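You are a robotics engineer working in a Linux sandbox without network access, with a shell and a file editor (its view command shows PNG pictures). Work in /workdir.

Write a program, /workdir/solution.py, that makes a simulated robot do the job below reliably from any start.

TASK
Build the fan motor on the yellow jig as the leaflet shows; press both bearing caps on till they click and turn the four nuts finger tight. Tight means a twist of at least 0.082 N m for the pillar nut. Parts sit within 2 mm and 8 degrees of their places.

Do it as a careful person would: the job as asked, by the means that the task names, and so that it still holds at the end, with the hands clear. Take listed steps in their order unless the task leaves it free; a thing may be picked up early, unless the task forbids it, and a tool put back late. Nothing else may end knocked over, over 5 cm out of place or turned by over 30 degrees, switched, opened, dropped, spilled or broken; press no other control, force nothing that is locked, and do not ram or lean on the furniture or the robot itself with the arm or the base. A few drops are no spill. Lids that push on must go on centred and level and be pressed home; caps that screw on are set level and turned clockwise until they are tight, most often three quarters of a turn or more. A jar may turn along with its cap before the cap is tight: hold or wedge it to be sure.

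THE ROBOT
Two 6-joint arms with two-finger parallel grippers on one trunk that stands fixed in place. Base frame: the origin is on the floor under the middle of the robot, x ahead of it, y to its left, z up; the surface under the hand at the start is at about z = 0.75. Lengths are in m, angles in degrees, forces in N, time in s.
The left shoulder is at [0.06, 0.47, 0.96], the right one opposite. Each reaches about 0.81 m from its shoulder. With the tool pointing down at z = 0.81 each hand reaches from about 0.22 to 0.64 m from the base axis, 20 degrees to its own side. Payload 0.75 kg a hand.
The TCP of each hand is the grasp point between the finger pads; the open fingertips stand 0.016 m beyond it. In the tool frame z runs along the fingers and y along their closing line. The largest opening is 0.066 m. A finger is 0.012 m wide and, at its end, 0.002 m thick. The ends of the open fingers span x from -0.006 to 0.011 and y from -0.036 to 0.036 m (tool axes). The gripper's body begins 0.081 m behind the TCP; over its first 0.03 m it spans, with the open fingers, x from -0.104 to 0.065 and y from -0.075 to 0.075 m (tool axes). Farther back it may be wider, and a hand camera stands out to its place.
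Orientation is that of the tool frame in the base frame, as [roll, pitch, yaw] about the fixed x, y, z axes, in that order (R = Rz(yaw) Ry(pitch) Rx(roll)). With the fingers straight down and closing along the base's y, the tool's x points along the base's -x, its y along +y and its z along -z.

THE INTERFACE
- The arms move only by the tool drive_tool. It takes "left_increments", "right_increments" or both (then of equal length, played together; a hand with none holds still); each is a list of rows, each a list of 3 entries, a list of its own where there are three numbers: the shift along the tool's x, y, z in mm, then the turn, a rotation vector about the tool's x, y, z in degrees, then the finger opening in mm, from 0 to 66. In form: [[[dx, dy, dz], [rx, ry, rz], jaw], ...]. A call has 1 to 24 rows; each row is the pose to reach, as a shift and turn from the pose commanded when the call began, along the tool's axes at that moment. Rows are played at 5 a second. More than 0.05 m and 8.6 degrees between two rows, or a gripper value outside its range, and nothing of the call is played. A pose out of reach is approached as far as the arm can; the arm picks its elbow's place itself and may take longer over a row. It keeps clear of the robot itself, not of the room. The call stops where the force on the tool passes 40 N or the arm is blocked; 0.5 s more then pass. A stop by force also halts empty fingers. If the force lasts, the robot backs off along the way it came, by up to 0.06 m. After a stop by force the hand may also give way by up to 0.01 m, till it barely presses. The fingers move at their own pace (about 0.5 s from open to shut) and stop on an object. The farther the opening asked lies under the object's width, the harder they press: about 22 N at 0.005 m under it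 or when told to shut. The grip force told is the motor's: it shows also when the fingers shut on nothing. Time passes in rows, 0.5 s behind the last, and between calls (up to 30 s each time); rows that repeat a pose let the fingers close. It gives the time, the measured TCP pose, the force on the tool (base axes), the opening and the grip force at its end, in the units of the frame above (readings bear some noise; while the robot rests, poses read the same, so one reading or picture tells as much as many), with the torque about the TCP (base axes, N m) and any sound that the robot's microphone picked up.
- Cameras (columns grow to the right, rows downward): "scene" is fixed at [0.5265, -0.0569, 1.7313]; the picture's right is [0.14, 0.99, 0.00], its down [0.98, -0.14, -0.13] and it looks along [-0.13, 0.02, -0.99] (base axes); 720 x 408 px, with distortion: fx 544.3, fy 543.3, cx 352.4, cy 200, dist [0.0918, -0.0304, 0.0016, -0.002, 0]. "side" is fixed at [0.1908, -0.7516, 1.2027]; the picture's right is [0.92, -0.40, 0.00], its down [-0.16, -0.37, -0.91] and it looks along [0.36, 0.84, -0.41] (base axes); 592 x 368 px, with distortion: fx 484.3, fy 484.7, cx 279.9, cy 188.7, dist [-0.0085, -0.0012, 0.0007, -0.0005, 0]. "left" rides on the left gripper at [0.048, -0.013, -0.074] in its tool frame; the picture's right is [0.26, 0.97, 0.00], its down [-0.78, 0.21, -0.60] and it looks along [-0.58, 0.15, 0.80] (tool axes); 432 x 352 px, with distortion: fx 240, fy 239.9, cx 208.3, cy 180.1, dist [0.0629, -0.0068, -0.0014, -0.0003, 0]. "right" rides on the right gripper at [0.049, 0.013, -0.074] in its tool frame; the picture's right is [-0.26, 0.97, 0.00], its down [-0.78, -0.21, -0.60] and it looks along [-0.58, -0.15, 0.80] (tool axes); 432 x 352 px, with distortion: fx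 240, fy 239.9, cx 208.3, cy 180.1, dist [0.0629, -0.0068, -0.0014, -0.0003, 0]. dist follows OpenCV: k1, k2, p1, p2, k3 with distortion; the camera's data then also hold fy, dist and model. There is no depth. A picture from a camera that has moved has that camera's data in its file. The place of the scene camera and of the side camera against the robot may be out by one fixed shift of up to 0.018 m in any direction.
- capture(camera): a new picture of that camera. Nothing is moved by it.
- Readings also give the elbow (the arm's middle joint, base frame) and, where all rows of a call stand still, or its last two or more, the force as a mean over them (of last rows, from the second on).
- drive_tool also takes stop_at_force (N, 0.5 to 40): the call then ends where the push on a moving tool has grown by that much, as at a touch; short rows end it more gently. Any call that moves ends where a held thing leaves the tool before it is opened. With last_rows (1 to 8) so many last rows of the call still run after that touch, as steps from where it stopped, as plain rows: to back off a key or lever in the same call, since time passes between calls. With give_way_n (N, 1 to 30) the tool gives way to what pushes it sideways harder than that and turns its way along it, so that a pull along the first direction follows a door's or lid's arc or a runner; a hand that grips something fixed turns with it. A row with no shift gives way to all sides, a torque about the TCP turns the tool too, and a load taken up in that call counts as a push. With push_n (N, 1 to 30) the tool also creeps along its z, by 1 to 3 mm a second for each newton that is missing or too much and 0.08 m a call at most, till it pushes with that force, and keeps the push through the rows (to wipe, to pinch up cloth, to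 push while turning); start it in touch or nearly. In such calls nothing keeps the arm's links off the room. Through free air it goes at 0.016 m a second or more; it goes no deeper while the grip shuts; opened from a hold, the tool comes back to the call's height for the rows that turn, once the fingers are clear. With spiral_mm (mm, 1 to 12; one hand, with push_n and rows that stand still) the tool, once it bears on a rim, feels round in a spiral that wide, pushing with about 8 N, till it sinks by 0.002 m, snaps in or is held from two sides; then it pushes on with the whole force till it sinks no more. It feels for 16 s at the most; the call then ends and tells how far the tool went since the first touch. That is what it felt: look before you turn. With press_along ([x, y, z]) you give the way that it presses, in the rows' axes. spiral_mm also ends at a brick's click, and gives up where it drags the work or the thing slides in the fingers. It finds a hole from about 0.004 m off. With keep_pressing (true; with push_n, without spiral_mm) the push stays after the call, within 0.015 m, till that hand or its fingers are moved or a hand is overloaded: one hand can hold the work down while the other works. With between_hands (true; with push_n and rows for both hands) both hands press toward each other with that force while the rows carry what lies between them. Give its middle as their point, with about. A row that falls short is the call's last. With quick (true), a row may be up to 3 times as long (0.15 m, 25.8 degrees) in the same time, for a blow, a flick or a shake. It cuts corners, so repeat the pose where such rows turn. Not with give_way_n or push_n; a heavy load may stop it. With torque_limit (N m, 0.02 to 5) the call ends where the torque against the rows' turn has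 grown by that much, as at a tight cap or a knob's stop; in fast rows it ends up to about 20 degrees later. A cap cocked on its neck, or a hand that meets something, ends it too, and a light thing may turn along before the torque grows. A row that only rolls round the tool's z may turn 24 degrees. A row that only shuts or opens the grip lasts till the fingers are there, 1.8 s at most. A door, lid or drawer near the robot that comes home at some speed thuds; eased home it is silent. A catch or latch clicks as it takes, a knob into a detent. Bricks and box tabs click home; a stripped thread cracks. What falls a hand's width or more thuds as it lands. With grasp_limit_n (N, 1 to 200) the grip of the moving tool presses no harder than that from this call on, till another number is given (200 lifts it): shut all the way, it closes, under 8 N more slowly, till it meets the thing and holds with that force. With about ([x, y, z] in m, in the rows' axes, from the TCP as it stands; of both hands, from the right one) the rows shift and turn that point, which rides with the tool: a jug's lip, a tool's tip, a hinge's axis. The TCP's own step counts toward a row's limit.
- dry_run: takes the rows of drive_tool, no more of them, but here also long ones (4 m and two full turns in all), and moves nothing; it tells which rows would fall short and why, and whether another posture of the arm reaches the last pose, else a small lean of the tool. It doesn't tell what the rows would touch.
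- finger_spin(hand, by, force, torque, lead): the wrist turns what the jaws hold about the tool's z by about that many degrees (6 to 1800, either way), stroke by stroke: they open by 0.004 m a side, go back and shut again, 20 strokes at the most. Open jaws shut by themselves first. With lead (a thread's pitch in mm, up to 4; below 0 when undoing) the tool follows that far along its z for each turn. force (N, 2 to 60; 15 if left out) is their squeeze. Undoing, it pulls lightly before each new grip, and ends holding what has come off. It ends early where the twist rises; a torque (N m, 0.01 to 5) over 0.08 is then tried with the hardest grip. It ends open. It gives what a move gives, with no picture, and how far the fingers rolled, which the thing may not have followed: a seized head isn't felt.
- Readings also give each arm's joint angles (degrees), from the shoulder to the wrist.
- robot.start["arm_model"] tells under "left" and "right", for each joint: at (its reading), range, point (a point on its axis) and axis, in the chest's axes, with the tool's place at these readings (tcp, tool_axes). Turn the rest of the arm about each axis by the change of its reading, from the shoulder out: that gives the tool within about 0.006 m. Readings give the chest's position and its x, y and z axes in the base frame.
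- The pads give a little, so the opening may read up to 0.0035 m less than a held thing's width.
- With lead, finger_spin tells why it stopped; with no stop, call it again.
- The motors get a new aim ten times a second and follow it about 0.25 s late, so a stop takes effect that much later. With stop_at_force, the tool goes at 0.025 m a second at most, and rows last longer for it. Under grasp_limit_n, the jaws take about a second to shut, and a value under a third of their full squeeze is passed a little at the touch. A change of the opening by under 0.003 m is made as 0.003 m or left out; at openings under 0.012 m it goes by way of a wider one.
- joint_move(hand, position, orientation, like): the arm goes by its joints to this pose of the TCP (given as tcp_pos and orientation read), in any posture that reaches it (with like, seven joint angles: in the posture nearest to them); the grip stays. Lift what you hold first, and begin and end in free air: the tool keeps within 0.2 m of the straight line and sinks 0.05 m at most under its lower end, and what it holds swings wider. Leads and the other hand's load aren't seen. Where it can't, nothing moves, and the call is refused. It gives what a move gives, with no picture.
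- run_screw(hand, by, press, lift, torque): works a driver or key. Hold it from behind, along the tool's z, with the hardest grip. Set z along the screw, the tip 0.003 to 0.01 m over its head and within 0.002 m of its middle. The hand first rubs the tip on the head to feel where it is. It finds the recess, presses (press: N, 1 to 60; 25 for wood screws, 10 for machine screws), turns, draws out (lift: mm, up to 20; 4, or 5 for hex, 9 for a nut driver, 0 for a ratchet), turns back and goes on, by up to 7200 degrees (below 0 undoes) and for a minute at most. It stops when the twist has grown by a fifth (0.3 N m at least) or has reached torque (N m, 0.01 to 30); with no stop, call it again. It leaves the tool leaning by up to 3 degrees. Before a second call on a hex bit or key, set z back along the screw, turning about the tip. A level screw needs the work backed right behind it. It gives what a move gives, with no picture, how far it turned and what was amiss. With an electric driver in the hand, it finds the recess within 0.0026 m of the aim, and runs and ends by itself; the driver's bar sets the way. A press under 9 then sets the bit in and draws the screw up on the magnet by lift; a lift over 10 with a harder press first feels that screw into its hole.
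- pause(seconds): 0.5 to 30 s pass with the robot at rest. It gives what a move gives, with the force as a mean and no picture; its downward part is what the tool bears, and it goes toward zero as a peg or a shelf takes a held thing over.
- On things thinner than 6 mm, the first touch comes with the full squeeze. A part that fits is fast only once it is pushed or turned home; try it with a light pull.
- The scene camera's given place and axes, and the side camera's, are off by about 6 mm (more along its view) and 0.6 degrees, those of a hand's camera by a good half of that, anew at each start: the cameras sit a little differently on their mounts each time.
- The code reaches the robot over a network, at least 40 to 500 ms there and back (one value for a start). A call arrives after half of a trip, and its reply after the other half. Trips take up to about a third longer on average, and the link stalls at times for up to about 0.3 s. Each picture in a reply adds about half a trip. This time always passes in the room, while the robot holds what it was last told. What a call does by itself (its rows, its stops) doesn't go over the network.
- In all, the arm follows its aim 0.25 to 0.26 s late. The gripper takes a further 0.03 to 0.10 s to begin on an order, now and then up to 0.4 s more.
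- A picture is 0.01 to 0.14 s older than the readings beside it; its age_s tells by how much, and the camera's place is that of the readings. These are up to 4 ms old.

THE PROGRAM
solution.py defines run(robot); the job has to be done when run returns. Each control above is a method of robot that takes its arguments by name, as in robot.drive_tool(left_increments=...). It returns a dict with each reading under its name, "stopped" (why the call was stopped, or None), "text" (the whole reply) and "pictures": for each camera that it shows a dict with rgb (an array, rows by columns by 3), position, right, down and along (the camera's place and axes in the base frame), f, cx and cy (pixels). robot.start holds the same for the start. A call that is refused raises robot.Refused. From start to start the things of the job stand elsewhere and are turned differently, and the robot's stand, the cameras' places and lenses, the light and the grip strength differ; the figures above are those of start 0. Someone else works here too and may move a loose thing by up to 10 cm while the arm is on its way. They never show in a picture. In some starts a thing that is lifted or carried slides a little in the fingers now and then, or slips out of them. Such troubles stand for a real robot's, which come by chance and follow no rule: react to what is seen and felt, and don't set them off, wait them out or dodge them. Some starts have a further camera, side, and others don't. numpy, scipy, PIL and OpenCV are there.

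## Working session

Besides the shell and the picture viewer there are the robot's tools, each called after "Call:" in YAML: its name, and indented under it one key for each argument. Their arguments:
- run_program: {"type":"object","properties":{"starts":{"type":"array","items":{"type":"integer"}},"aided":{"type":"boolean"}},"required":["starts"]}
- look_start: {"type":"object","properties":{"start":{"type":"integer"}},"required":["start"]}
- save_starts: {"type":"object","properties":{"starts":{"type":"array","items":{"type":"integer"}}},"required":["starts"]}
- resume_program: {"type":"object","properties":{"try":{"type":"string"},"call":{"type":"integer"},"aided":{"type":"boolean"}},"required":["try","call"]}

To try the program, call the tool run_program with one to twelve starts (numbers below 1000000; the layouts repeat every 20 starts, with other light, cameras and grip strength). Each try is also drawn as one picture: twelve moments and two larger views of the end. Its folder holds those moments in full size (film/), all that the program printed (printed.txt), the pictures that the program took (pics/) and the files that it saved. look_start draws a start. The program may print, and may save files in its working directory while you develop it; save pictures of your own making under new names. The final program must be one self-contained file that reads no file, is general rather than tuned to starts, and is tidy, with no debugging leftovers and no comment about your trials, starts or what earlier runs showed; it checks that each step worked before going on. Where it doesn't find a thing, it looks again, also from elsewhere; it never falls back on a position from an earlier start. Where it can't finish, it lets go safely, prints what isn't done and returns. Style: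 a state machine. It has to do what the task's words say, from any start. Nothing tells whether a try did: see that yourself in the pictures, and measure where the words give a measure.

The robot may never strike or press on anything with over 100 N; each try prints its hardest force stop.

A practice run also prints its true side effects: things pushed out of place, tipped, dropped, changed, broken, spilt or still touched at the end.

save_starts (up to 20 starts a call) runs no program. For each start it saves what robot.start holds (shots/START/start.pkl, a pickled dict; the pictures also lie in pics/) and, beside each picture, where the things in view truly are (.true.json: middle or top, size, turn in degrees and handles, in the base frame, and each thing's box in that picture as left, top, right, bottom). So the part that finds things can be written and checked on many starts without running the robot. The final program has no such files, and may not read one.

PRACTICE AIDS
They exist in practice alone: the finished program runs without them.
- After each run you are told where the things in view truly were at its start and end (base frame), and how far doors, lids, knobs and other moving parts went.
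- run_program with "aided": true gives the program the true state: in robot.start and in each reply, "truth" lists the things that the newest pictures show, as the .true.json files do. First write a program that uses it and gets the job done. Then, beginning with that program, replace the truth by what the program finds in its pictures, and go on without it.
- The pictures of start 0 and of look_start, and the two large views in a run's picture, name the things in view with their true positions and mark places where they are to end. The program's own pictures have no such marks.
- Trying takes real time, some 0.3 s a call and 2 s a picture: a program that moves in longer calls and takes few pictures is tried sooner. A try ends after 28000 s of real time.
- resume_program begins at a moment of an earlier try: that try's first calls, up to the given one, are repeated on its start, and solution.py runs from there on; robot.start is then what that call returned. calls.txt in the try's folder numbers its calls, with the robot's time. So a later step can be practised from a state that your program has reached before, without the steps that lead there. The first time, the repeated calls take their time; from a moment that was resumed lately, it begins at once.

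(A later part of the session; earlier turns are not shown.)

```bash
cd /workdir && sed -n 1,400p src/g_job.py
```

```text
# ---- The job ----

MOST_STRAIN, HANDS_APART, TURNING_ROOM = 3.15, 14, 45
# Where the hands look for a lost part: how far to their own side, with what heading and tilt, and how far ahead.
SEARCH_PLACES = ((.46, 15, 25, 0), (.4, 20, 5, -60), (.3, 15, 5, -170), (.59, 50, 12, 0), (.25, 30, 15, 0),
                 (.75, 0, 10, 0), (.45, 35, 20, 50), (.85, 0, 5, -170))
THREAD_PITCH, THREAD_START, FINGER_TIGHT, SPANNER = .8, 91.7, .082, 10.9


class State(Enum):
    SURVEY = auto()
    CHOOSE = auto()
    FIND = auto()
    PICK = auto()
    HAND_OVER = auto()
    FIT = auto()
    CHECK = auto()
    PRESS = auto()
    THREAD = auto()
    RUN_DOWN = auto()
    TIGHTEN = auto()
    NEXT = auto()
    RECOVER = auto()
    GIVE_UP = auto()
    FINISH = auto()


class Plan(NamedTuple):
    """How an arm moves a part: the tool's tilt, its headings where it takes and gives the part, and its opening.
    With a spot, the part is only set down there for the other arm."""
    score: float
    arm: Arm
    part: Body
    tilt: float
    take: float
    give: float
    jaw: float
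    spot: np.ndarray = None


class Stroke(NamedTuple):
    """How an arm turns a nut: the tool's tilt, the degrees of a stroke and the heading where it begins."""
    arm: Arm
    tilt: float
    span: float
    first: float


def require(condition, otherwise, kind=Trouble):
    if not condition:
        raise kind(otherwise)


class Hands:
    """The two arms at the bench: seeing, and moving clear of the things and of each other."""

    def __init__(self, robot):
        self.robot, self.bench, self.margin = robot, None, HANDS_APART
        self.arms = [Arm(robot, 'left'), Arm(robot, 'right')]

    def other(self, arm):
        return self.arms[arm is self.arms[0]]

    def see(self, arms, *loose):
        """Take pictures with these hands, and fit the hands and some loosened bodies to them."""
        views = [arm.look() for arm in arms]
        tools = {arm: Frame(*arm.pose()) for arm in self.arms} | {view.arm: view.tool for view in views}
        things, jig = self.bench.things, self.bench.jig
        for arm, tool in tools.items():
            if arm.load:
                arm.load.parent = tool
        for view in views:
            view.screens += fingers(tools[self.other(view.arm)], self.other(view.arm).gap)
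            self.register(view, [b for b in self.bench.built() + self.bench.loose() if b not in loose or b is jig])
        for body in loose:
            search([(view, [b for b in things if body in b.chain()]) for view in views], body, things, tries=100)
        fit([(view, things) for view in views], [view.tool for view in views] + list(loose), spans=(3, 2, 1.5))
        for view in views:
            view.arm.learn(view)
        for body in loose:
            body.fix()
        self.bench.notice_gaps(views)
        return views

    def register(self, view, landmarks):
        """Find a view's place among some landmarks; if it fits badly where it should be, also farther off."""
        trials = []
        for spread in (1, 4):
            search([(view, landmarks)], view.arm.expect(view, spread).tool, self.bench.things, tries=60 * spread)
            share = fit([(view, landmarks)], [view.tool], self.bench.things, spans=(3, 2))[0].agreement()[0]
            trials.append((share - .02 * spread, view.tool.R, view.tool.p, view.tool.prior))
            if share > .6:
                break
        _, view.tool.R, view.tool.p, view.tool.prior = max(trials, key=lambda trial: trial[0])

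    def room(self, arm, pose, hand):
        """How far a hand at a pose is from the things and from the mat."""
        R, p = pose
        over_mat = (hand @ R[2]).min() + p[2] - self.bench.jig.p[2]
        return min(clearance(R, p, hand, self.bench.obstacles(), 15), over_mat - 4)

    def route(self, arm, R, p, jaw):
        """Joint readings up, across and down to a pose, as three lists."""
        A, b = arm.pose(arm.goal)
        hands = [hand_skin(arm.gap, arm.load)] + ([] if arm.load else [hand_skin(jaw)])
        for z in max(b[2], p[2]) + np.arange(0, 200, 10):
            start, end = arm.reachable(A, np.r_[b[:2], z]), arm.reachable(R, np.r_[p[:2], z])
            q0, q1 = arm.joints(A, start), arm.joints(R, end)
            way = np.linspace(q0, q1, arm.rows_between(q0, q1, 12, 5) + 1)
            if all(self.room(arm, arm.pose(q), hand) > 11 for q in way for hand in hands):
                break
        return (arm.line(A, start, 14) if z > b[2] + 1 else [], arm.swing(q0, q1),
                arm.line(R, p, 18, (R, end)) if z > p[2] + 1 else [])

    def travel(self, arm, R, p, jaw=None, alone=False):
        """Go to a pose over the things; the other hand gives way first if it has to."""
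        jaw = arm.jaw if jaw is None else jaw
        up, across, down = self.route(arm, R, p, jaw)
        if not alone:
            self.make_room(arm, up + across + down)
        arm.follow(up + across + down, [arm.jaw] * len(up) + [jaw] * len(across + down))

    def passes_by(self, arm, path):
        """How near a hand comes to the other one along some joint readings."""
        there = self.other(arm).pose()
        return min(apart(arm.pose(q), there) for q in path)

    def make_room(self, arm, path, margin=0):
        if not self.other(arm).load and self.passes_by(arm, path) < max(margin, self.margin):
            self.withdraw(self.other(arm))

    def withdraw(self, arm):
        """Draw a hand back to its own side; from near the other hand it first steps aside."""
        rest = attitude(30 * arm.side, 25), np.array([400, -250 * arm.side, self.bench.jig.p[2] + 180])
        for _ in range(3):
            if self.passes_by(arm, sum(self.route(arm, *rest, OPEN), [])) > 2 * HANDS_APART:
                break
            self.step_aside(arm)
        self.travel(arm, *rest, OPEN, alone=True)

    def step_aside(self, arm):
        """Move a hand a short way, to where it has the most room from the other hand and from the things."""
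        (R, p), hand = arm.pose(arm.goal), hand_skin(arm.gap)

        def merit(path):
            room = min(self.room(arm, arm.pose(q), hand) for q in path)
            outward = -arm.side * (arm.pose(path[-1])[1] - p)[1]
            return min(self.passes_by(arm, path[-1:]), 8 * room, 80 + 80 * ease(path[-1])) + outward / 10
        shifts = [Rz(a) @ [45, 0, rise] for a in range(0, 360, 30) for rise in (0, 25)] + [40 * UP]
        arm.follow(max((arm.line(R, p + shift, 10) for shift in shifts), key=merit))

    def back_off(self, arm):
        """Rise from a part that has been let go, to where the camera sees it."""
        R, p = arm.pose(arm.goal)
        for _ in range(2):
            with suppress(Slip):
                arm.go(R, p + 20 * UP, pace=7)
                return self.travel(arm, *backed_off(R, p), OPEN)

    def watch(self, arm, parts, worker):
        """Bring a hand's camera to where it sees these parts while the other hand works."""
        pose = lookout(arm, parts, worker, self.bench.obstacles(), self.margin + HANDS_APART)
        if pose is None:
            self.withdraw(arm)
        elif np.linalg.norm(pose[1] - arm.pose()[1]) > 12 or np.linalg.norm(to_rv(pose[0] @ arm.pose()[0].T)) > 4:
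            self.travel(arm, *pose, OPEN)

    def lift(self, arm, height):
        """Raise what a hand has gripped; far out, where the shoulder is too weak for it, by the other joints."""
        R, p = arm.pose(arm.goal)
        if arm.strain(arm.goal) < MOST_STRAIN:
            arm.go(R, p + height * UP, pace=8)
            if arm.q[1] < arm.goal[1] + 1.5:
                return
            arm.halt()
        inward, hand = bearing(arm.shoulder - p), hand_skin(arm.gap, arm.load)
        paths = [self.hauling(arm, inward + turn) for turn in (0, -20, 20)]
        path = max(paths, key=lambda path: min(min(self.room(arm, arm.pose(q), hand) for q in path[4:]), 8))
        self.make_room(arm, path)
        arm.follow(path)

    @staticmethod
    def hauling(arm, direction):
        """Joint readings up and then along a direction, with the shoulder still and the hand yawing instead."""
        (R, p), yaw, path = arm.pose(arm.goal), 0, []
        for shift in [7.5 * UP] * 4 + [Rz(direction) @ [7.5, 0, 0]] * 16:
            p = p + shift
            while arm.joints(Rz(yaw) @ R, p)[1] < arm.goal[1] and abs(yaw) < 70:
                yaw -= .25 * arm.side
            path.append(arm.joints(Rz(yaw) @ R, p))
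            path[-1][1] = arm.goal[1]
        return path

    def let_go(self, arm, jaw):
        """Open a hand on what it has set down."""
        arm.load.parent = Frame(*arm.pose())
        arm.load.move_to(None)
        heavy, arm.load, arm.weight = arm.weight > 1, None, 0.
        if heavy:
            arm.follow([arm.goal])
        arm.grip(min(jaw, OPEN), grasp_limit_n=200)


class Job(Hands):
    """The state machine that builds the motor. Each state's method returns the next state."""

    def __init__(self, robot):
        super().__init__(robot)
        self.state, self.failed, self.trouble, self.plan, self.unseen = State.SURVEY, None, None, None, []
        self.done = self.troubles = self.clicks = 0
        self.source, self.jolted = None, False
        self.attitude, self.stroke, self.idle, self.drag = np.eye(3), None, 0., np.zeros(3)

    def run(self):
        while self.state:
            self.state = self.advance()

    def advance(self):
        try:
            return getattr(self, self.state.name.lower())()
        except (Trouble, ValueError, self.robot.Refused) as trouble:
            print(f'{self.state.name.lower()}, step {self.done + 1}: {trouble}')
            self.troubles += 4 if self.state is State.FIND else 1
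            self.margin = HANDS_APART + 7 * min(self.troubles - 1, 3)
            if self.state in (State.GIVE_UP, State.FINISH):
                return State.FINISH if self.state is State.GIVE_UP else None
            if self.state is not State.RECOVER:
                self.failed, self.trouble = self.state, type(trouble)
            return State.RECOVER if self.troubles < 8 else State.GIVE_UP

    @property
    def step(self):
        return STEPS[self.done]

    def axis(self, guide, height):
        """The point, at a height over the mat, on the line along which a guide takes the step's part."""
        R, p = self.guide(guide).world()
        p = p + R @ [*self.step.at, 0]
        return p + R[:, 2] * (self.bench.jig.p[2] + height - p[2]) / R[2, 2]

    def guide(self, name):
        return max((b for b in self.bench.built() if b.name == name), key=lambda b: b.world()[1][2])

    def seat(self, height):
        return self.axis(self.step.stages[-1][0], height)

    def carrying(self, point, yaw=None):
        """The tool's pose that holds the part at a point, as upright as the arm's reach allows.
        A small part may lean a little, and farther where the hand would have no room at its seat."""
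        plan, small = self.plan, not KINDS[self.step.name].weight
        R = upright(plan.part, plan.give, bearing(self.bench.jig.R[:, 0]) if yaw is None else yaw)
        back = to_rv(attitude(plan.give, plan.tilt) @ R.T)
        for _ in range(8):
            if ease(plan.arm.joints(R, point - R @ plan.part.p)) > -.4 and not (small and self.cramped(R)):
                break
            R = rv(back / 8) @ R
        if not small or np.linalg.norm(to_rv(R @ self.attitude.T)) > 3 or self.cramped(self.attitude):
            self.attitude = R
        return self.attitude, point - self.attitude @ plan.part.p

    def cramped(self, R):
        """Whether the hand, at this attitude, has less room at the part's seat than it was planned to have."""
        plan, hand, seat = self.plan, hand_skin(self.plan.arm.gap), self.seat(self.step.low + 3)
        room, planned = (clearance(A, seat - A @ plan.part.p, hand, self.bench.built(), 1.5)
                         for A in (R, attitude(plan.give, plan.tilt)))
        return plan.spot is None and room < planned - .7

    def held_at(self, point=np.zeros(3)):
        """Where a point of the held part is, by the arm's readings."""
        R, p = self.plan.arm.pose()
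        return R @ (self.plan.part.R @ point + self.plan.part.p) + p

    def held_height(self):
        return self.held_at()[2] - self.bench.jig.p[2]

    def holds(self, arm):
        return -4.5 < arm.gap - self.step.width < 2

    def look_round(self, across, heading, tilt, ahead=0):
        """Bring each hand's camera over its own side of the mat."""
        mat = self.bench.mat
        reach = np.abs(mat.R[1, :2]) @ self.bench.mat_half
        for arm in self.arms:
            point = mat.p + [ahead, -arm.side * across * reach, 0]
            self.travel(arm, *vantage(arm, point, heading * arm.side, tilt), OPEN)

    def survey(self):
        """Find the jig, the mat and the parts."""
        for arm in self.arms:
            arm.halt()
        guesses = []
        for camera in self.robot.start['pictures']:
            if not guesses:
                pic = self.robot.capture(camera=camera)['pictures'][camera]
                guesses = guess_jig(View(pic, Frame(camera_axes(pic), np.array(pic['position']) * 1000)))
        require(guesses, 'no camera shows the jig')
        self.bench = bench = Bench(guesses[0])
        views, jigs = zip(*[self.sight_jig(arm) for arm in self.arms])
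        bench.anchor(views, jigs)
        for view in views:
            view.arm.learn(view)
        views = list(views) + self.see(self.arms)
        bench.outline(views)
        bench.discover(views, [name for name in bench.missing() if KINDS[name].radius > 10])
        bench.adjust(views)
        self.look_round(.59, 50, 12)
        views += self.see(self.arms)
        bench.adjust(views)
        bench.forget(views, .55)
        bench.complete(views)
        bench.adjust(views)
        bench.outline(views)
        for view in views[-2:]:
            view.arm.learn(view)
        return State.CHOOSE

    def sight_jig(self, arm):
        """A hand's first view of the jig, and the jig as it shows there. The hand ends over its own side of the mat."""
        centre = self.bench.jig.p
        for aside, heading in ((30, 30), (0, 45), (70, 15)):
            self.travel(arm, *vantage(arm, centre + [25, -arm.side * aside, 0], heading * arm.side, 25), OPEN)
            view = arm.look()
            for p in guess_jig(view):
                jig = try_out(view, 'jig', p, [], 13, lean=3.5)
                if credit([view], jig, []) > .65:
                    self.travel(arm, *vantage(arm, centre + [25, -arm.side * 140, 0], 15 * arm.side, 25), OPEN)
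                    return view, jig
        raise Trouble(f'the {arm.name} hand does not see the jig')

    def find(self):
        """Look for the missing parts from one place after another."""
        bench = self.bench
        for place in SEARCH_PLACES:
            self.look_round(*place)
            views, known = self.see(self.arms), list(bench.things)
            bench.complete(views, astray=True)
            for part in [b for b in bench.things if b not in known]:
                self.confirm(part, views)
            if not bench.missing():
                break
        self.unseen = bench.missing()
        require(bench.loose(self.step.name), f'no {self.step.name} is to be seen')
        return State.CHOOSE

    def confirm(self, part, views):
        """Look at a part that has turned up from another side, and find it anew in all the views."""
        seer = max(views, key=lambda view: resemblance([view], part, self.bench.things)[2])
        arm = min(self.arms, key=lambda arm: np.linalg.norm(part.p - arm.shoulder))
        self.watch(arm, [part], [seer.tool.world()])
        self.bench.drop(part)
        self.bench.inspected.append(part.p)
        self.bench.discover(views + self.see([arm]), [part.name], astray=True)

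    def weigh_up(self, arm, part, spot=None):
        """The best way for an arm to take a part to its seat, or to a spot on the table."""
        step, bench, plans = self.step, self.bench, []
        bodies = bench.obstacles(part)
        for tilt in step.tilts:
            taking = -np.inf
            for play in (12, 6):
                if taking < .2:
                    score, heading = best_heading(arm, step, part.p, bearing(part.R[:, 0]), tilt, [step.width + play],
                                                  bodies, (0, 25, 50))
                    if score - (12 - play) / 30 > taking:
                        taking, take, jaw = score - (12 - play) / 30, heading, min(step.width + play + 1, OPEN)
            if spot is not None:
                giving, give = best_heading(arm, step, spot, 0, tilt, [step.width + 6], bodies, (0, 25, 50))
            elif step.name == 'nut':
                giving, give = best_start(arm, step, self.seat(step.low), tilt, bodies)
            else:
                giving, give = best_heading(arm, step, self.seat(step.low + 3), bearing(bench.jig.R[:, 0]), tilt,
                                            [step.width, step.width + 5], bodies, (0, 10, 25, 45, 65))
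            plans.append(Plan(min(taking, giving) - .08 * len(plans), arm, part, tilt, take, give, jaw, spot))
            if plans[-1].score > .6:
                break
        return max(plans, key=lambda plan: plan.score)

    def table_spot(self):
        """A free place on the table before the mat, which both arms reach."""
        bench, kind = self.bench, KINDS[self.step.name]
        places = [np.array([x, y]) for x in np.arange(500, 280, -4.) for y in (0, 40, -40, 80, -80)]
        places = [xy for xy in places if bench.off_mat(xy) > 56
                  and all(np.linalg.norm(b.p[:2] - xy) > 80 for b in bench.loose() if b is not self.plan.part)]
        xy = min(places, key=lambda xy: np.linalg.norm(xy - [500, 0]) + abs(xy[1]))
        return np.r_[xy, bench.floor(xy) + FOOT.get(self.step.name, 0)]

    def choose(self):
        """Decide which part to take with which arm; where neither reaches both it and its seat, it is handed over."""
        parts = self.bench.loose(self.step.name)
        if not parts or set(self.bench.missing()) - set(self.unseen):
            return State.FIND
        pairs = sorted(product(self.arms, parts),
                       key=lambda pair: (pair[0].name != self.step.hand, np.linalg.norm(pair[1].p - pair[0].shoulder)))
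        plans = []
        for arm, part in pairs:
            plan = self.weigh_up(arm, part)
            dislike = (.4 + .2 * KINDS[part.name].weight) * (arm.name != self.step.hand)
            plans.append(plan._replace(score=plan.score - dislike))
            if plans[-1].score > .1:
                break
```

```bash
cd /workdir && sed -n 400,800p src/g_job.py
```

```text
                break
        self.plan = max(plans, key=lambda plan: plan.score)
        if self.plan.score < -.1:
            spot = self.table_spot()
            self.plan = max((self.weigh_up(arm, part, spot) for arm, part in pairs
                             if np.linalg.norm(part.p - spot) > 30), key=lambda plan: plan.score, default=self.plan)
        require(self.plan.score > -.3, f'the {self.step.name} is out of reach')
        return State.PICK

    def post_watcher(self):
        """Put the free hand where it sees the part go on."""
        step, plan = self.step, self.plan
        heights = [entry for _, entry, _ in step.stages[::-1]]
        parts = [Body(plan.part.shape, p=self.seat(z), name=step.name) for z in heights]
        worker = [grasp_pose(step, self.seat(z), plan.give, plan.tilt) for z in heights + [step.low, 125, 160]]
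        self.watch(self.other(plan.arm), parts, worker + [backed_off(*worker[0])])

    def approach(self):
        """Bring the open hand over the part, from another side if it is turned otherwise than it seemed.
        Returns the heading that is square to it."""
        step, period = self.step, KINDS[self.step.name].period
        for _ in range(3):
            plan, part = self.plan, self.plan.part
            R, p = grasp_pose(step, part.p, plan.take, plan.tilt)
            self.travel(plan.arm, R, p + 25 * UP, plan.jaw)
            views = self.see([plan.arm], part.loosen((2, 2, .3), (.01, .01, {0: .01, 60: 20, 90: 5}[period])))
            require(resemblance(views, part, self.bench.things)[0] > .33, f'the {step.name} is not where it was', Lost)
            askew = wrap(bearing(part.R[:, 0]) - plan.take, period) if period else 0
            if abs(askew) < 15:
                return plan.take + askew
            self.plan = self.weigh_up(plan.arm, part, plan.spot)
            require(self.plan.score > -.3, f'the {step.name} is out of reach')
        raise Trouble(f'it is not clear how the {step.name} is turned')

    def pick(self):
        """Grip the part and lift it."""
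        heading = self.approach()
        step, plan = self.step, self.plan
        arm, part, kind = plan.arm, plan.part, KINDS[step.name]
        miss = arm.settle(*grasp_pose(step, part.p, heading, plan.tilt), *((1.2, 1.2) if kind.weight else (.8, .7)))
        require(miss[2] < 3, f'the fingers do not get down to the {step.name}')
        arm.grip(0, grasp_limit_n=2 if step.name == 'felt' else 200)
        require(self.holds(arm), f'the fingers have not shut on the {step.name}')
        if step.name == 'nut':
            part.R = Rz(heading)
        self.source = arm.pose()
        part.move_to(Frame(*self.source))
        part.p[1] = 0
        arm.load, arm.weight, arm.goal = part, kind.weight, arm.q
        self.lift(arm, 50 if step.name == 'armature' else 30)
        self.track([arm])
        return State.FIT if plan.spot is None else State.HAND_OVER

    def track(self, arms, *loose):
        """See how the held part sits in the fingers; if it fits badly where it was, also farther off."""
        arm, part, trials = self.plan.arm, self.plan.part, []
        R, p = part.R, part.p
        for shift, turn in ((1, 3.5), (4, 12)):
            require(self.holds(arm), f'the {part.name} has left the fingers', Slip)
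            part.R, part.p = R, p
            part.loosen((shift, .35 * shift, shift), (turn / 2, turn, turn / 2))
            share = resemblance(self.see(arms, part, *loose), part, self.bench.things)[0]
            trials.append((share - .015 * shift, part.R, part.p))
            if share > .42 and not self.jolted:
                break
            loose = ()
        share, part.R, part.p = max(trials, key=lambda trial: trial[0])
        require(share > .22, f'the {part.name} is not seen in the fingers')

    def hand_over(self):
        """Stand the held part where the other arm reaches it."""
        arm, part, spot = self.plan.arm, self.plan.part, self.plan.spot
        self.travel(arm, *self.carrying(spot + 12 * UP, 0))
        self.track([arm])
        arm.go(*self.carrying(spot - 3 * UP, 0), pace=3)
        self.let_go(arm, self.step.width + 12)
        part.R = Rz(bearing(part.R[:, 0]))
        self.back_off(arm)
        self.see([arm], part.loosen((2, 2, 1.5), (.01, .01, 3)))
        return State.CHOOSE

    def enter(self, guide, entry, tolerance):
        """Centre the held part over a guide and start it on.
        A hard part that catches may slide up between the fingers, which then shut a little farther."""
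        arm, part, step = self.plan.arm, self.plan.part, self.step
        nose = min(part.shape.slabs[:, 5].min(), 0) * UP
        low = max(entry - 7, step.low)
        on = max(entry - 3, step.rest + 2.5, low + 3.5)
        for _ in range(3):
            for _ in range(3):
                arm.settle(*self.carrying(self.axis(guide, entry + 4)), tolerance, 1.5, part.R @ nose + part.p)
                self.track(self.arms, *self.loosened(guide))
                if np.hypot(*(self.held_at(nose) - self.axis(guide, entry))[:2]) < tolerance + .2:
                    break
            if self.held_height() < entry + 8.5:
                gap = arm.gap
                arm.sink(max(self.held_height() - low, 1))
                if self.held_height() > on:
                    self.wiggle(self.axis(guide, low))
                if self.held_height() <= on and (arm.gap > gap - .5 or step.name == 'felt'):
                    return
            self.jolted = True
            arm.go(*self.carrying(self.axis(guide, entry + 10)), pace=5)
        raise Trouble(f'the {step.name} does not go on')

    def loosened(self, guide):
        """The guide, freed for a fit as far as it has play, and the jig if the hand may have pushed it."""
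        body, jig = self.guide(guide), [self.bench.shaken()] if self.jolted else []
        if guide == 'armature':
            return jig + [body.loosen((.3, .3, .3), (.7, .7, .01))]
        return jig + [body.loosen((.4, .4, .2), .01)] if guide == 'bush' else jig

    def wiggle(self, point, width=2.2):
        """Feel round a point with the held part."""
        R, p = self.carrying(point)
        arm = self.plan.arm
        arm.follow([arm.joints(R, p + Rz(a) @ [r * width, 0, 0]) for r in (.45, .7, 1) for a in np.arange(7) * 360 / 7]
                   + [arm.joints(R, p)])

    def lower(self):
        """Run the held part down its guide; where it catches, ease off and feel round."""
        arm, step = self.plan.arm, self.step
        if step.low < step.stages[-1][1] - 7:
            arm.go(*self.carrying(self.seat(step.low)), pace=6)
        for width in (2.5, 3.5, 4.5):
            if self.held_height() < step.low + 5.5:
                return
            self.wiggle(self.seat(self.held_height() - 2), width)
            arm.go(*self.carrying(self.seat(step.low)), pace=4)

    def fit(self):
        """Bring the held part over its seat and lower it all the way."""
        arm, step = self.plan.arm, self.step
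        guide, entry, _ = step.stages[0]
        self.post_watcher()
        self.travel(arm, *self.carrying(self.axis(guide, max(entry, ROD_TOP) + 17)))
        self.track(self.arms, *self.loosened(guide))
        self.clicks = arm.clicks
        for stage in step.stages:
            self.enter(*stage)
        if step.name == 'nut':
            return State.THREAD
        self.lower()
        self.let_go(arm, step.width + (8 if KINDS[step.name].weight else 5))
        self.back_off(arm)
        return State.CHECK

    def check(self):
        """See that the part sits in its place, and hides what should be behind it."""
        step, part, bench = self.step, self.plan.part, self.bench
        if step.name == 'nut':
            if part.parent is None:
                part.R, part.p = np.eye(3), self.seat(THREAD_START)
                part.move_to(bench.jig)
            self.take_up_stroke()
            return State.RUN_DOWN
        seat, square = self.seat(step.rest), KINDS[step.name].period == 90
        for spread, least in ((1.2, .45), (2.5, .5)):
            part.R, part.p, part.parent = bench.jig.R.copy(), seat.copy(), None
            part.loosen(*spread * np.array([[1, 1, 3.3], [2, 2, 1.7]] if square else [[1, 1, 1.7], [2, 2, .01]]))
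            views = self.see(self.arms, part)
            (edges, colour, _), off = resemblance(views, part, bench.things), part.p - seat
            if edges + min(colour, .15) - transparency(views, part, bench.things) > least and off[2] > -3.3:
                break
        else:
            raise Lost(f'the {step.name} is not seen in its place')
        seated = np.hypot(*off[:2]) < 2.5 and off[2] < 2.5 and slant(part.R) < 8
        require(seated, f'the {step.name} is not seated', Unseated)
        if step.name != 'armature':
            part.R = Rz(bearing(part.R[:, 0]))
        part.move_to(bench.jig)
        return State.PRESS if step.name == 'cap' else State.NEXT

    def press(self):
        """Press the cap with the fingertips, harder and harder, till it clicks."""
        arm, cap = self.plan.arm, self.plan.part
        R = attitude(self.plan.give, self.plan.tilt)
        p = cap.world()[1] + cap.shape.slabs[0, 6] * UP - R @ [10.9, 0, TIP]
        self.travel(arm, R, p + 15 * UP, 18)
        self.see(self.arms, cap.loosen((.5, .5, .5), .01))
        p = cap.world()[1] + cap.shape.slabs[0, 6] * UP - R @ [10.9, 0, TIP]
        arm.settle(R, p + 7 * UP, .8, 1.5)
        arm.sink(7)
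        aim, give = arm.aim, -np.degrees(arm.forward(arm.q)[2][2]) / 1000 / PRESS_STIFFNESS
        for force in (6, 11, 16, 21, 26, 31):
            arm.drive([aim + give * (force - 2.5), aim + give * force])
            if (arm.clicks > self.clicks and force > 10) or arm.force[2] > 32:
                break
        arm.drive([aim + give * force / 2, aim])
        self.back_off(arm)
        require(arm.clicks > self.clicks, 'the cap has not clicked')
        self.see(self.arms, cap.loosen((.5, .5, 1), .01))
        return State.NEXT

    def thread(self):
        """Give the nut a first turn while pressing it onto its rod, so that the thread holds it, and let go."""
        arm, step = self.plan.arm, self.step
        (R, p), centre = arm.pose(arm.goal), self.seat(step.low)
        turn = first_turn(arm, step, centre, self.plan.tilt, self.plan.give, self.bench.obstacles())
        path = [arm.joints(Rz(-a) @ R, centre + Rz(-a) @ (p - centre) - min(a / 2, 4) * UP)
                for a in np.linspace(0, turn, int(turn / 3) + 2)[1:]]
        self.make_room(arm, path, TURNING_ROOM)
        arm.follow(path)
        self.let_go(arm, step.width + 8)
        self.plan.part.move_to(self.bench.jig)
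        return State.CHECK

    def nut_pose(self, heading):
        """The tool's pose with the fingertips on the nut."""
        height = max(self.plan.part.p[2] - THREAD_PITCH / 2, self.step.rest)
        return grasp_pose(self.step, self.seat(height), heading, self.stroke.tilt)

    def arc(self):
        """Joint readings along a clockwise stroke round the nut, leaning against the way that it drags the jig."""
        arm, _, span, first = self.stroke
        shares = np.linspace(0, 1, int(span / 7) + 2)
        poses = [self.nut_pose(first - span * t) for t in shares]
        return [arm.joints(R, p - self.drag * t) for (R, p), t in zip(poses, shares)]

    def straddle(self):
        """Bring the open fingers round the nut, to where a stroke begins."""
        arm, pose = self.stroke.arm, self.nut_pose(self.stroke.first)
        if np.linalg.norm(arm.miss(*pose)) > 2:
            arm.settle(*pose, 1.2, 1.6)

    def rehearse(self):
        """Go through a stroke step by step with open fingers, so that the arm learns its errors and its friction there.
        Returns the twist that the arm reads with nothing to turn."""
        arm, arc, twists = self.stroke.arm, self.arc(), []
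        for path in (arc[1:], arc[-2::-1]):
            for q in path:
                arm.follow([q])
                arm.retrim()
                twists.append(arm.torque[2])
            arm.jump(arm.goal)
            self.see([arm])
        return np.median(twists[:len(arc) - 1])

    def unwind(self, arc):
        """Open the fingers and go back to the start of a stroke."""
        arm = self.stroke.arm
        reached = np.linalg.norm(arc - arm.goal, axis=1).argmin()
        arm.follow([arm.goal] * 2 + arc[reached::-1], self.step.width + 8)

    def spin(self, jaw, skip=0):
        """One stroke with the fingers barely shut, like a spanner's, so that they don't drag the jig about.
        They stay open over the first degrees that are to be skipped."""
        arm, arc, wide = self.stroke.arm, self.arc(), self.step.width + 8
        k = min(round(skip / self.stroke.span * (len(arc) - 1)), len(arc) - 1)
        lead = arc[1:k + 1] + [arc[k]] * (2 if k else 0)
        turn, back = [arc[k] if k else arm.goal] * 2 + arc[k + 1:], [arc[-1]] * 2 + arc[-2::-1]
        try:
            arm.follow(lead + turn + back, [wide] * len(lead) + [jaw] * len(turn) + [wide] * len(back))
        except Slip:
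            self.unwind(arc)

    def wrench(self):
        """One slow stroke at full squeeze. It ends where the nut takes the twist and forces the fingers apart."""
        arm, arc, tight = self.stroke.arm, self.arc(), False
        with suppress(Slip):
            arm.grip(0)
            for q in arc[1:]:
                if self.holds(arm) and not tight:
                    arm.follow([q])
                    tight = arm.torque[2] - self.idle > 1.5 * FINGER_TIGHT and arm.gap > self.step.width - .5
        self.unwind(arc)
        return tight

    def sight_nut(self, height):
        """See where the jig is now and how far down its rod the nut is, which should be at about this height."""
        arm, nut, bench = self.plan.arm, self.plan.part, self.bench
        arm.jump(arm.goal)
        bench.drop(nut)
        view, = self.see([arm], bench.shaken())
        found = try_out(view, 'nut', self.seat(height), bench.things, (.3, .3, 1.5))
        nut.R, nut.p, nut.parent = found.R, found.p, None
        bench.things.append(nut.move_to(bench.jig))
        tip = view.project([self.seat(ROD_TOP - depth) for depth in (1.5, 2.5, 3.5)])
        brass = np.median(view.sample(tints(view), tip)[:, 1]) > 1
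        require(brass or resemblance([view], nut, bench.things)[0] > .55, 'the nut is not seen on its rod', Lost)

    def take_up_stroke(self):
        """Choose the arm and the tilt that turn the nut farthest in one stroke, and bring that hand to it."""
        step, plan = self.step, self.plan
        seat, bodies = self.seat(step.rest), self.bench.obstacles(plan.part)
        strokes = [Stroke(arm, tilt, *widest_stroke(arm, step, seat, tilt, bodies))
                   for arm, tilt in product(self.arms, step.tilts)]
        self.stroke = max(strokes, key=lambda s: s.span + 12 * (s.arm is plan.arm) - s.tilt / 5)
        arm, self.drag = self.stroke.arm, np.zeros(3)
        require(self.stroke.span >= 35, 'there is no room to turn the nut')
        if arm is not plan.arm:
            self.withdraw(plan.arm)
        self.plan = plan._replace(arm=arm)
        self.make_room(arm, self.arc(), TURNING_ROOM)
        R, p = self.nut_pose(self.stroke.first)
        self.travel(arm, R, p + 22 * UP, step.width + 8)
        self.sight_nut(plan.part.p[2])
        self.straddle()

    def run_down(self):
        """Turn the nut down its rod, a turn at a time, till it goes no farther. Where it lags, the fingers shut closer.
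        They first shut square to its flats, so as not to turn it back out of the thread."""
        self.idle = self.rehearse()
        nut, jaw, strokes = self.plan.part, SPANNER, 3 if self.stroke.span > 60 else 6
        self.straddle()
        self.spin(jaw, max(wrap(self.stroke.first - bearing(nut.world()[0][:, 0]) - 15, 60) + 15, 0))
        while jaw > SPANNER - 4:
            before, place = nut.p[2], self.seat(self.step.rest)
            self.straddle()
            for _ in range(strokes):
                self.spin(jaw)
            self.sight_nut(max(before - THREAD_PITCH, self.step.rest))
            drift = self.seat(self.step.rest) - place
            if np.linalg.norm(drift) > .9:
                self.drag = np.clip(self.drag + 2 * drift / strokes, -2, 2)
            if before - nut.p[2] < .45:
                if nut.p[2] < self.step.rest + 2:
                    return State.TIGHTEN
                jaw -= .8
        raise Trouble('the nut does not run down')

    def tighten(self):
        """Turn the nut at full squeeze till it has twice withstood the twist that is asked for."""
        proofs = 0
        for _ in range(12):
            self.straddle()
            proofs += self.wrench()
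            self.sight_nut(self.plan.part.p[2])
            if proofs == 2:
                self.back_off(self.plan.arm)
                return State.NEXT
        raise Trouble('the nut is not tight')

    def next(self):
        print(f'step {self.done + 1} is done: {self.step.name}')
        self.done, self.troubles, self.jolted, self.margin = self.done + 1, 0, False, HANDS_APART
        return State.CHOOSE if self.done < len(STEPS) else State.FINISH

    def still_carries(self):
        """Whether, after some trouble, the hand still has the part and is free to move it."""
        return self.plan.arm.load and self.holds(self.plan.arm) and self.failed is not State.THREAD

    def release(self):
        """Open the working hand a little, whatever is between its fingers."""
        arm = self.plan.arm
        if arm.load:
            self.let_go(arm, self.step.width + 5)
        else:
            arm.grip(min(max(arm.gap, self.step.width + 5), OPEN), grasp_limit_n=200)

    def recover(self):
        """Get clear of the things and take the step up again from where it stands.
        A part that has left the fingers over its seat may well have gone on; anywhere else it has to be found."""
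        if self.failed in (State.SURVEY, State.CHOOSE, State.FIND):
            return State.SURVEY if self.failed is State.SURVEY else State.FIND
        step, plan = self.step, self.plan
        self.jolted |= self.failed is State.FIT
        if self.still_carries():
            return State.FIT if plan.spot is None else State.HAND_OVER
        if self.trouble is Unseated:
            self.plan = self.weigh_up(plan.arm, plan.part)
            require(self.plan.score > -.3, f'the {step.name} cannot be taken off again')
            return State.PICK
        if plan.arm.load and np.hypot(*(self.held_at() - self.seat(step.rest))[:2]) > 25:
            self.failed, self.trouble = State.PICK, Slip
        self.release()
        if self.failed is not State.CHECK or step.name == 'nut':
            self.back_off(plan.arm)
        lost = issubclass(self.trouble, Lost)
        if self.failed in (State.PICK, State.HAND_OVER) or (self.failed is State.CHECK and lost):
            if lost or self.troubles > 1:
                self.bench.drop(plan.part)
            return State.CHOOSE
        if step.name != 'nut':
            self.travel(plan.arm, *backed_off(*grasp_pose(step, self.seat(step.low), plan.give, plan.tilt)), OPEN)
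        return State.CHECK

    def give_up(self):
        """Put what is held back where it was taken from, and let go."""
        if self.plan:
            arm = self.plan.arm
            if self.still_carries():
                R, p = self.source
                self.travel(arm, R, p + 35 * UP)
                arm.go(R, p + UP, pace=4)
            self.release()
            self.back_off(arm)
        return State.FINISH

    def finish(self):
        """Tell what isn't done and draw the hands back."""
        print('not done:', ', '.join(step.name for step in STEPS[self.done:]) or 'nothing')
        for arm in self.arms:
            if self.bench and not arm.load:
                self.withdraw(arm)


def run(robot):
    Job(robot).run()
```

```bash
cd /workdir && cat src/d_parts.py src/e_plan.py
```

```text
# ---- The jig and the motor's parts ----

ROD_PITCH, ROD_RADIUS, ROD_TOP, JIG_TOP, SHAFT_TOP = 22.5, 2.25, 95.3, 23.8, 96.9


def jig_shape():
    s = Shape(3).block(50.3, 6.8, 0, JIG_TOP).ring(6.3, JIG_TOP)
    for at in corners(ROD_PITCH):
        s.wall(ROD_RADIUS, JIG_TOP, ROD_TOP - 3, at).slab(ROD_RADIUS, JIG_TOP, ROD_TOP, at=at)
    return s


def plate(z0, z1, hole=0., corner=5.4, bore=2.9):
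    s = Shape(2).block(29.05, corner, z0, z1, hole)
    for at in corners(ROD_PITCH):
        s.ring(bore, z1, at)
    return s


def nut_shape():
    s = Shape().ring(2.35, 17.8)
    tips = [Rz(60 * k) @ [6.83, 0, 0] for k in range(6)]
    for a, b in zip(tips, np.roll(tips, 1, 0)):
        s.line(a, b).line(a + 17.8 * UP, b + 17.8 * UP).line(a, a + 17.8 * UP)
    return s.slab(5.9, 0, 17.8).hull([a * .98 + z * UP for a in tips for z in (.1, 17.7)])


class Kind(NamedTuple):
    """A kind of thing. Its period is the turn that leaves it alike (0 if round). Its patch is a ring (inner and outer
    radius, height) that shows its colour, which is given against the mat's as brightness, red less blue, and green
    less the two. Its stand is how high the tray holds it; its weight (N) is given where the arm feels it."""
    shape: Shape
    count: int
    period: int
    radius: float
    patch: tuple
    colour: tuple
    stand: float = 0
    weight: float = 0


KINDS = {
    'jig': Kind(jig_shape(), 1, 90, 68, (10, 45, JIG_TOP), (.14, 1.47, .28)),
    'rear bell': Kind(plate(0, 19.5, 25.2).slab(29, 0, 3.7, 5.4, 4.8).ring(25.2, 19.5).ring(25.2, 3.9).ring(8.45, 4.6),
                      1, 90, 39, (10, 27, 11), (-.9, .28, -.01), weight=.6),
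    'front bell': Kind(plate(0, 19.8).ring(8.55, 21.5).ring(4.85, 19.8), 1, 90, 39, (10, 27, 16), (.4, .34, .01),
                       weight=.6),
    'stator': Kind(plate(0, 19.7, corner=5, bore=2.8).slab(23, 19.7, 27, hole=18), 1, 90, 39, (18.5, 22.5, 26),
                   (-.45, 1.39, 0), stand=10.1, weight=3.6),
    'armature': Kind(Shape(2).tube(17.5, 0, 21.7).wall(3.55, 21.7, 94.5).ring(2.4, SHAFT_TOP).slab(3.5, -31, SHAFT_TOP),
                     1, 0, 17.5, (5, 16, 20), (.13, .42, .03), stand=34.3, weight=2),
    'bush': Kind(Shape().ring(6.6, 10.4).ring(4, 10.4).wall(7.25, 3, 8).ring(6.6, 0)
                 .slab(6.6, 0, 10.4).slab(7.25, 2.5, 8.5), 2, 0, 7.25, (2, 6.5, 6), (-.63, 1.1, .15)),
    'felt': Kind(Shape().tube(11.4, 0, 7.1, 7.8).ring(7.8, 0), 2, 0, 11.4, (8.3, 11, 6), (.64, .39, .03)),
    'cap': Kind(Shape().tube(14.7, 0, 12.6, 5.75), 2, 0, 14.7, (6.5, 13.5, 12), (.08, .51, .04)),
    'spacer': Kind(Shape().tube(7.5, 0, 13, 4.4), 1, 0, 7.5, (4.5, 7, 11), (.37, .41, .04)),
    'washer': Kind(Shape().tube(6.4, 0, 2.2, 3.3), 4, 0, 6.4, (3.5, 6, 2), (-.22, 1.04, -.23), stand=10.4),
    'nut': Kind(nut_shape(), 4, 60, 6.8, (0, 5, 10), (-.8, 1.35, .32), stand=1.8),
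}
ARMATURE_BLOCK = Shape().slab(25, 0, 31)
FOOT = {'stator': 8.}
# ---- The leaflet's steps, and choosing how to hold the hands for them ----

class Step(NamedTuple):
    """A step of the leaflet: the hand that is liked for it, the tool's tilts, the grip (its height on the part and
    its place across the finger), the part's width, and the stages (a guide, the height where the part meets it, and
    how well it has to be centred). The part is lowered to low, comes to rest at rest, and sits at this place of the
    jig. Heights are those of the part's underside over the mat."""
    name: str
    hand: str
    tilts: tuple
    grip: tuple
    width: float
    stages: tuple
    low: float
    rest: float
    at: tuple = (0, 0)


RODS, SHAFT = ('jig', ROD_TOP, .55), 139.5
ROD_ORDER = [(ROD_PITCH * x, ROD_PITCH * y) for x, y in ((1, 1), (1, -1), (-1, 1), (-1, -1))]
STEPS = [
    Step('rear bell', 'right', (22, 28, 35), (10, 5.9), 58.1, (RODS,), 21.5, 23.8),
    Step('bush', 'left', (37, 40), (7.2, 7.8), 14.5, (('rear bell', 28, .7),), 25.5, 27.5),
    Step('felt', 'left', (37, 40), (5.8, 7.8), 22.8, (('bush', 38, .5),), 29, 30.4),
    Step('cap', 'left', (37, 40), (10, 7), 29.4, (('rear bell', 37.2, .55),), 28.7, 29.4),
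    Step('stator', 'right', (49, 45), (11, 5.9), 58.1, (RODS,), 41.3, 43.2),
    Step('armature', 'left', (48, 44), (66, 5.9), 7.1, (('rear bell', 72, .5),), 40, 42.6),
    Step('spacer', 'left', (41, 45), (7, 7), 15, (('armature', SHAFT, .5),), 64, 65),
    Step('front bell', 'right', (28, 35), (10, 5.9), 58.1, (('armature', SHAFT - 16, .8), RODS), 61, 63.3),
    Step('bush', 'right', (28, 35, 41), (5, 7), 14.5, (('armature', SHAFT, .4),), 81.3, 83.6),
    Step('felt', 'right', (28, 35, 41), (4, 7), 22.8, (('armature', SHAFT, 1.5), ('bush', 94.2, .5)), 83, 85.9),
    Step('cap', 'right', (28, 35, 41), (7, 7), 29.4, (('armature', SHAFT, .8), ('bush', 93, .55)), 86.3, 85),
    *[Step('washer', 'right', (22, 28, 34, 40), (-.5, 7.5), 12.8, (RODS,), 88, 83.6, at) for at in ROD_ORDER],
    *[Step('nut', 'right', (25, 30, 35, 40, 45, 50), (13, 5.9), 12.2, (RODS,), 90.2, 86.6, at) for at in ROD_ORDER],
]
TIP, LEAST_TURN = 16.1, 20
OPEN_HAND = cKDTree(hand_skin(OPEN))
HAND_SKETCH = OPEN_HAND.data[np.unique((OPEN_HAND.data // 14).astype(int), axis=0, return_index=True)[1]]


def apart(one, other):
    """The least distance between two hands at these poses, up to 60 mm."""
    (R, p), (A, b) = one, other
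    if np.linalg.norm(p - b) > 520:
        return 60.
    return min(OPEN_HAND.query((HAND_SKETCH @ R.T + p - b) @ A, distance_upper_bound=60)[0].min(), 60.)


def ease(q):
    """How well the arm moves at these joint angles: 1 is at ease, below 0 it is too near a limit or a singularity."""
    return min(1, (q[2] - 33) / 14, (q[4] - 14) / 14, (122 - q[4]) / 10, (66 - q[1]) / 4,
               (165 - abs(q[3])) / 20, (165 - abs(q[5])) / 20)


def grasp_pose(step, point, heading, tilt):
    """The tool's pose with the fingertips on a step's part that stands at a point."""
    R = attitude(heading, tilt)
    return R, point + step.grip[0] * UP - R @ [step.grip[1], 0, TIP]


def backed_off(R, p):
    """The pose from which a hand's camera sees what its fingers held at this pose."""
    return R, p + 25 * UP - 70 * R[:, 2]


def rate_grasp(arm, step, point, heading, tilt, hands, bodies, ups):
    """How good a grasp is for the arm and for the fingers' room, also some way above: 1 at best, below 0 bad."""
    R, p = grasp_pose(step, point, heading, tilt)
    score = min(ease(arm.joints(R, p + up * UP)) for up in (ups[0], ups[-1]))
    for hand, up in product(hands, ups):
        if score > -.3:
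            score = min(score, (clearance(R, p + up * UP, hand, bodies, 6) + 1) / 6)
    return score


def best_heading(arm, step, point, yaw, tilt, gaps, bodies, ups):
    """The best of the headings from which an arm can hold a part at a point, with its score."""
    ahead, period = bearing(point - arm.shoulder), KINDS[step.name].period
    headings = ahead + wrap(yaw + np.arange(0, 360, period or 5) - ahead)
    hands = [hand_skin(min(gap, OPEN)) for gap in gaps]
    liked = 0 if period == 90 else ahead
    return max((rate_grasp(arm, step, point, h, tilt, hands, bodies, ups) - abs(h - liked) / 400, h)
               for h in headings if abs(h - ahead) < 75)


def rate_turns(arm, step, point, tilt, bodies):
    """Headings round a nut, 5 degrees apart, and how good each is for an arm."""
    hands = [hand_skin(gap) for gap in (step.width - 1, step.width + 8)]
    headings = bearing(point - arm.shoulder) + np.arange(-80, 81, 5)
    return headings, [rate_grasp(arm, step, point, h, tilt, hands, bodies, (-1, 6)) for h in headings]


def best_start(arm, step, point, tilt, bodies):
    """The best heading from which an arm can give a nut its first turn, with its score."""
    (headings, rates), n = rate_turns(arm, step, point, tilt, bodies), LEAST_TURN // 5
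    return max((min(rates[k - n:k + 1]) + rates[k] / 10, headings[k]) for k in range(n, len(rates)))


def first_turn(arm, step, point, tilt, heading, bodies):
    """How far an arm turns a nut from a heading before it first lets go."""
    headings, rates = rate_turns(arm, step, point, tilt, bodies)
    blocked = headings[(headings < heading - LEAST_TURN - 2.5) & (np.array(rates) < .3)]
    return min(heading - blocked.max(initial=headings[0]) - 5, 60)


def widest_stroke(arm, step, point, tilt, bodies):
    """The widest clockwise sweep of headings over which an arm can turn a nut: its span and its first heading.
    Since the shutting fingers square the nut, more than a whole number of flats gains nothing."""
    best, span = (0, 0), -5
    for heading, rate in zip(*rate_turns(arm, step, point, tilt, bodies)):
        span = span + 5 if rate > .3 else -5
        best = max(best, (span, heading))
    span = min(best[0], 120 if best[0] >= 120 else 60)
    return span, best[1] - (best[0] - span) / 2


def upright(part, heading, yaw):
    """The tool's axes that hold a part upright, at about this heading and, if the part is square, at this yaw."""
    up = part.R[:, 2]
    y = unit(np.array([0, 1., 0]) - up * up[1])
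    R = Rz(heading) @ np.array([np.cross(y, up), y, up])
    return Rz(wrap(yaw - bearing(R @ part.R[:, 0]), 90)) @ R if KINDS[part.name].period == 90 else R


def vantage(arm, point, heading, tilt, height=235):
    """The pose from which a hand's camera, at this height over a point, sees it clear of the fingers."""
    R = attitude(heading, tilt)
    ray = R @ arm.mount.R @ [0, -.3, 1]
    return R, point + ray * height / ray[2] - R @ arm.mount.p


def lookout(arm, parts, worker, bodies, margin):
    """A pose from which a hand's camera sees some parts from the side while the other hand goes through its poses."""
    X = np.concatenate([patch_points(part) for part in parts])
    X[:, 2] += max(0, parts[0].shape.slabs[:, 6].min() - KINDS[parts[0].name].patch[2])
    point, eye, (A, b) = X.mean(0), arm.mount.p, worker[0]
    across = unit((point - A @ eye - b)[:2])
    choices = []
    for heading, tilt, away, dip in product(bearing(point - arm.shoulder) + np.arange(-50, 51, 10),
                                            (15, 25, 35, 45, 55), (140, 160, 185, 220), (0, 12, 22)):
        R = attitude(heading, tilt)
        ray = R @ arm.mount.R @ [0, -np.sin(np.radians(dip)), np.cos(np.radians(dip))]
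        choices.append((away / 60 + 2 * abs(unit(ray[:2]) @ across) + abs(ray[2] + .5) * 2 + dip / 60,
                        R, point - ray * away - R @ eye))
    best, screens = (np.inf, None, None), bodies + fingers(Frame(A, b), 2 * KINDS[parts[0].name].radius)
    for cost, R, p in sorted(choices, key=lambda c: c[0]):
        if (cost < best[0] and ease(arm.joints(R, p)) > .2 and all(apart((R, p), pose) > margin for pose in worker)
                and clearance(R, p, OPEN_HAND.data, bodies) > 20):
            hidden = 1 - unhidden(X, R @ eye + p, screens + fingers(Frame(R, p), OPEN)).mean()
            best = min(best, (cost + 3 * hidden, R, p), key=lambda c: c[0])
    return best[1:] if best[1] is not None else None
```

```bash
cd /workdir && ls runs | tail -30 && tail -25 runs/059_start173/calls.txt | cut -c1-400; cat runs/059_start173/printed.txt | cut -c1-200 | head -40; cat /tmp/r173.py; cat dev/x1.py
```

```text
057_start156
057_start157
057_start158
057_start159
057_start160
057_start161
057_start162
057_start163
057_start164
058_start153
058_start154
058_start155
058_start156
058_start157
058_start158
058_start160
058_start161
059_start165
059_start166
059_start167
059_start168
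059_start169
059_start170
059_start171
059_start172
059_start173
059_start174
059_start175
059_start176
060_start173
1090 1696.8 s drive_tool
1091 1697.7 s drive_tool
1092 1698.6 s drive_tool
1093 1699.5 s drive_tool
1094 1700.4 s drive_tool
1095 1701.3 s drive_tool
1096 1702.3 s drive_tool
1097 1703.2 s drive_tool
1098 1704.0 s drive_tool
1099 1704.9 s drive_tool
1100 1705.8 s drive_tool
1101 1706.7 s drive_tool
1102 1707.6 s drive_tool
1103 1708.5 s drive_tool
1104 1709.4 s drive_tool
1105 1710.3 s drive_tool
1106 1711.2 s drive_tool
1107 1712.0 s drive_tool
1108 1712.9 s drive_tool
1109 1713.8 s drive_tool
1110 1714.7 s drive_tool
1111 1715.6 s drive_tool
1112 1716.5 s drive_tool
1113 1717.4 s drive_tool
1114 1718.2 s drive_tool
step 1 is done: rear bell
step 2 is done: bush
step 3 is done: felt
step 4 is done: cap
step 5 is done: stator
step 6 is done: armature
step 7 is done: spacer
step 8 is done: front bell
step 9 is done: bush
step 10 is done: felt
step 11 is done: cap
step 12 is done: washer
step 13 is done: washer
step 14 is done: washer
step 15 is done: washer
step 16 is done: nut
step 17 is done: nut
Traceback (most recent call last):
  File "solution.py", line 687, in jump
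    self.take(self.robot.joint_move(hand=self.name, position=list(p / 1000), like=list(np.insert(aim, 2, 0)),
              ~~~~~~~~~~~~~~~~~~~~~^^^^^^^^^^^^^^^^^^^^^^^^^^^^^^^^^^^^^^^^^^^^^^^^^^^^^^^^^^^^^^^^^^^^^^^^^^
Refused: it found no way there; nothing moved

During handling of the above exception, another exception occurred:

Traceback (most recent call last):
  File "solution.py", line 687, in jump
    self.take(self.robot.joint_move(hand=self.name, position=list(p / 1000), like=list(np.insert(aim, 2, 0)),
              ~~~~~~~~~~~~~~~~~~~~~^^^^^^^^^^^^^^^^^^^^^^^^^^^^^^^^^^^^^^^^^^^^^^^^^^^^^^^^^^^^^^^^^^^^^^^^^^
import sys; sys.path.insert(0,'/workdir/dev')
from rp import *
d='/workdir/runs/057_start153'
n=[int(l.split()[0]) for l in open(d+'/log.txt') if re.match(r'\d+ t=\d+ THREAD 17',l)][0]
j=job('057_start153',n,n); j.__class__=Job
def setq(a,f):
    p=json.load(open(f)); R=camera_axes(p)@rv(CAMERA_MOUNT[a.name][0]).T
    a.q=a.goal=a.aim=a.inverse(R,np.array(p['position'])*1000-R@CAMERA_MOUNT[a.name][1])
L,Rr=j.arms
print('057: left',L.q,L.pose()[1],'right',Rr.q,j.plan.tilt,j.plan.give)
setq(L,'/workdir/runs/059_start173/pics/926_left.json'); setq(Rr,'/workdir/runs/059_start173/pics/927_right.json')
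def links(a,q):
    s=a.side; R1=Rz(s*q[0]); e=a.shoulder+R1@Ry(q[1])@UPPER_ARM; w=e+(R1@Ry(q[1]+q[2]))[:,2]*FOREARM; return e,w
for a in j.arms: print(a.name,a.q,a.pose()[1],'head',bearing(a.pose()[0][:,2]),'tilt',180-slant(a.pose()[0]),links(a,a.q))
pl=j.plan; give=bearing(Rr.pose()[0][:,2]); tilt=180-slant(Rr.pose()[0])
centre=j.seat(j.step.low); turn=first_turn(Rr,j.step,centre,round(tilt/5)*5,round(give),j.bench.obstacles()); print('turn',turn)
R,p=Rr.pose(); Rr.q=Rr.goal=Rr.joints(Rz(-turn)@R,centre+Rz(-turn)@(p-centre)-8*UP); print('right after',Rr.q,links(Rr,Rr.q),'apart',j.passes_by(L,[L.q]))
def follow(path,*a,**k):
    print('follow',len(path),path[-1],L.pose(path[-1])[1],links(L,path[-1]),'apart',j.passes_by(L,path)); L.q=L.goal=path[-1]
L.follow=follow
j.withdraw(L)
from wrap import *
def test(robot):
    P=builtins.print
    t=Tap(robot); L,Rr=Arm(t,'left'),Arm(t,'right'); L.halt(); Rr.halt()
    def short(o): return [l for l in o['text'].split('\n') if not l.startswith(('clock','left_','right_','chest','stops so','stopped in','left joints','right joints'))]
    Rr.follow(Rr.swing(Rr.goal,Rr.joints(attitude(30,25),np.array([400,-250,936.]))))
    q=np.array([75.15,54.83,56.86,-60.04,68.27,97.84]); R,p=L.pose(q)
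    L.follow(L.swing(L.goal,L.joints(R,p+80*UP))); L.go(R,p)
    def rows(a,qs):
        A,b,_=a.forward(a.aim); return [[list(A.T@(p-b)),list(to_rv(A.T@R)),66.] for R,p in [a.forward(q)[:2] for q in qs]]
    for sh in ([-22.5,39,0],[-45,0,0],[-22.5,-39,0],[0,45,0],[0,90,0],[0,0,60],[22,39,0]):
        o=robot.dry_run(left_increments=rows(L,L.line(R,p+sh,10))); log(sh,{k:v for k,v in o.items() if k!='pictures'})
    aims=L.line(R,p+[-45,0,0],10)
    o=robot.drive_tool(left_increments=rows(L,aims)); log('drive',short(o),o['left_tcp_pos'],o['stopped'])
    o=robot.drive_tool(left_increments=[[[0,0,0],[0,0,0],66]]); log('zero',short(o),o['left_tcp_pos'])
    L.take(o); A,b,_=L.forward(aims[-1])
    try: o=robot.joint_move(hand='left',position=o['left_tcp_pos'],orientation=o['left_orientation']); log('jm',short(o),o['left_tcp_pos'])
    except robot.Refused as e: log('refused',e)
    o=robot.drive_tool(left_increments=[[list(A.T@[20,0,0]),[0,0,0],66]]); log('+20',short(o),o['left_tcp_pos'])
    o=robot.drive_tool(left_increments=[[list(A.T@[25,0,0]),[0,0,0],66]]); log('+25',short(o),o['left_tcp_pos'])
    o=robot.drive_tool(left_increments=[[list(A.T@[20,0,0]),[0,0,0],66]]); log('+20',short(o),o['left_tcp_pos'])
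```

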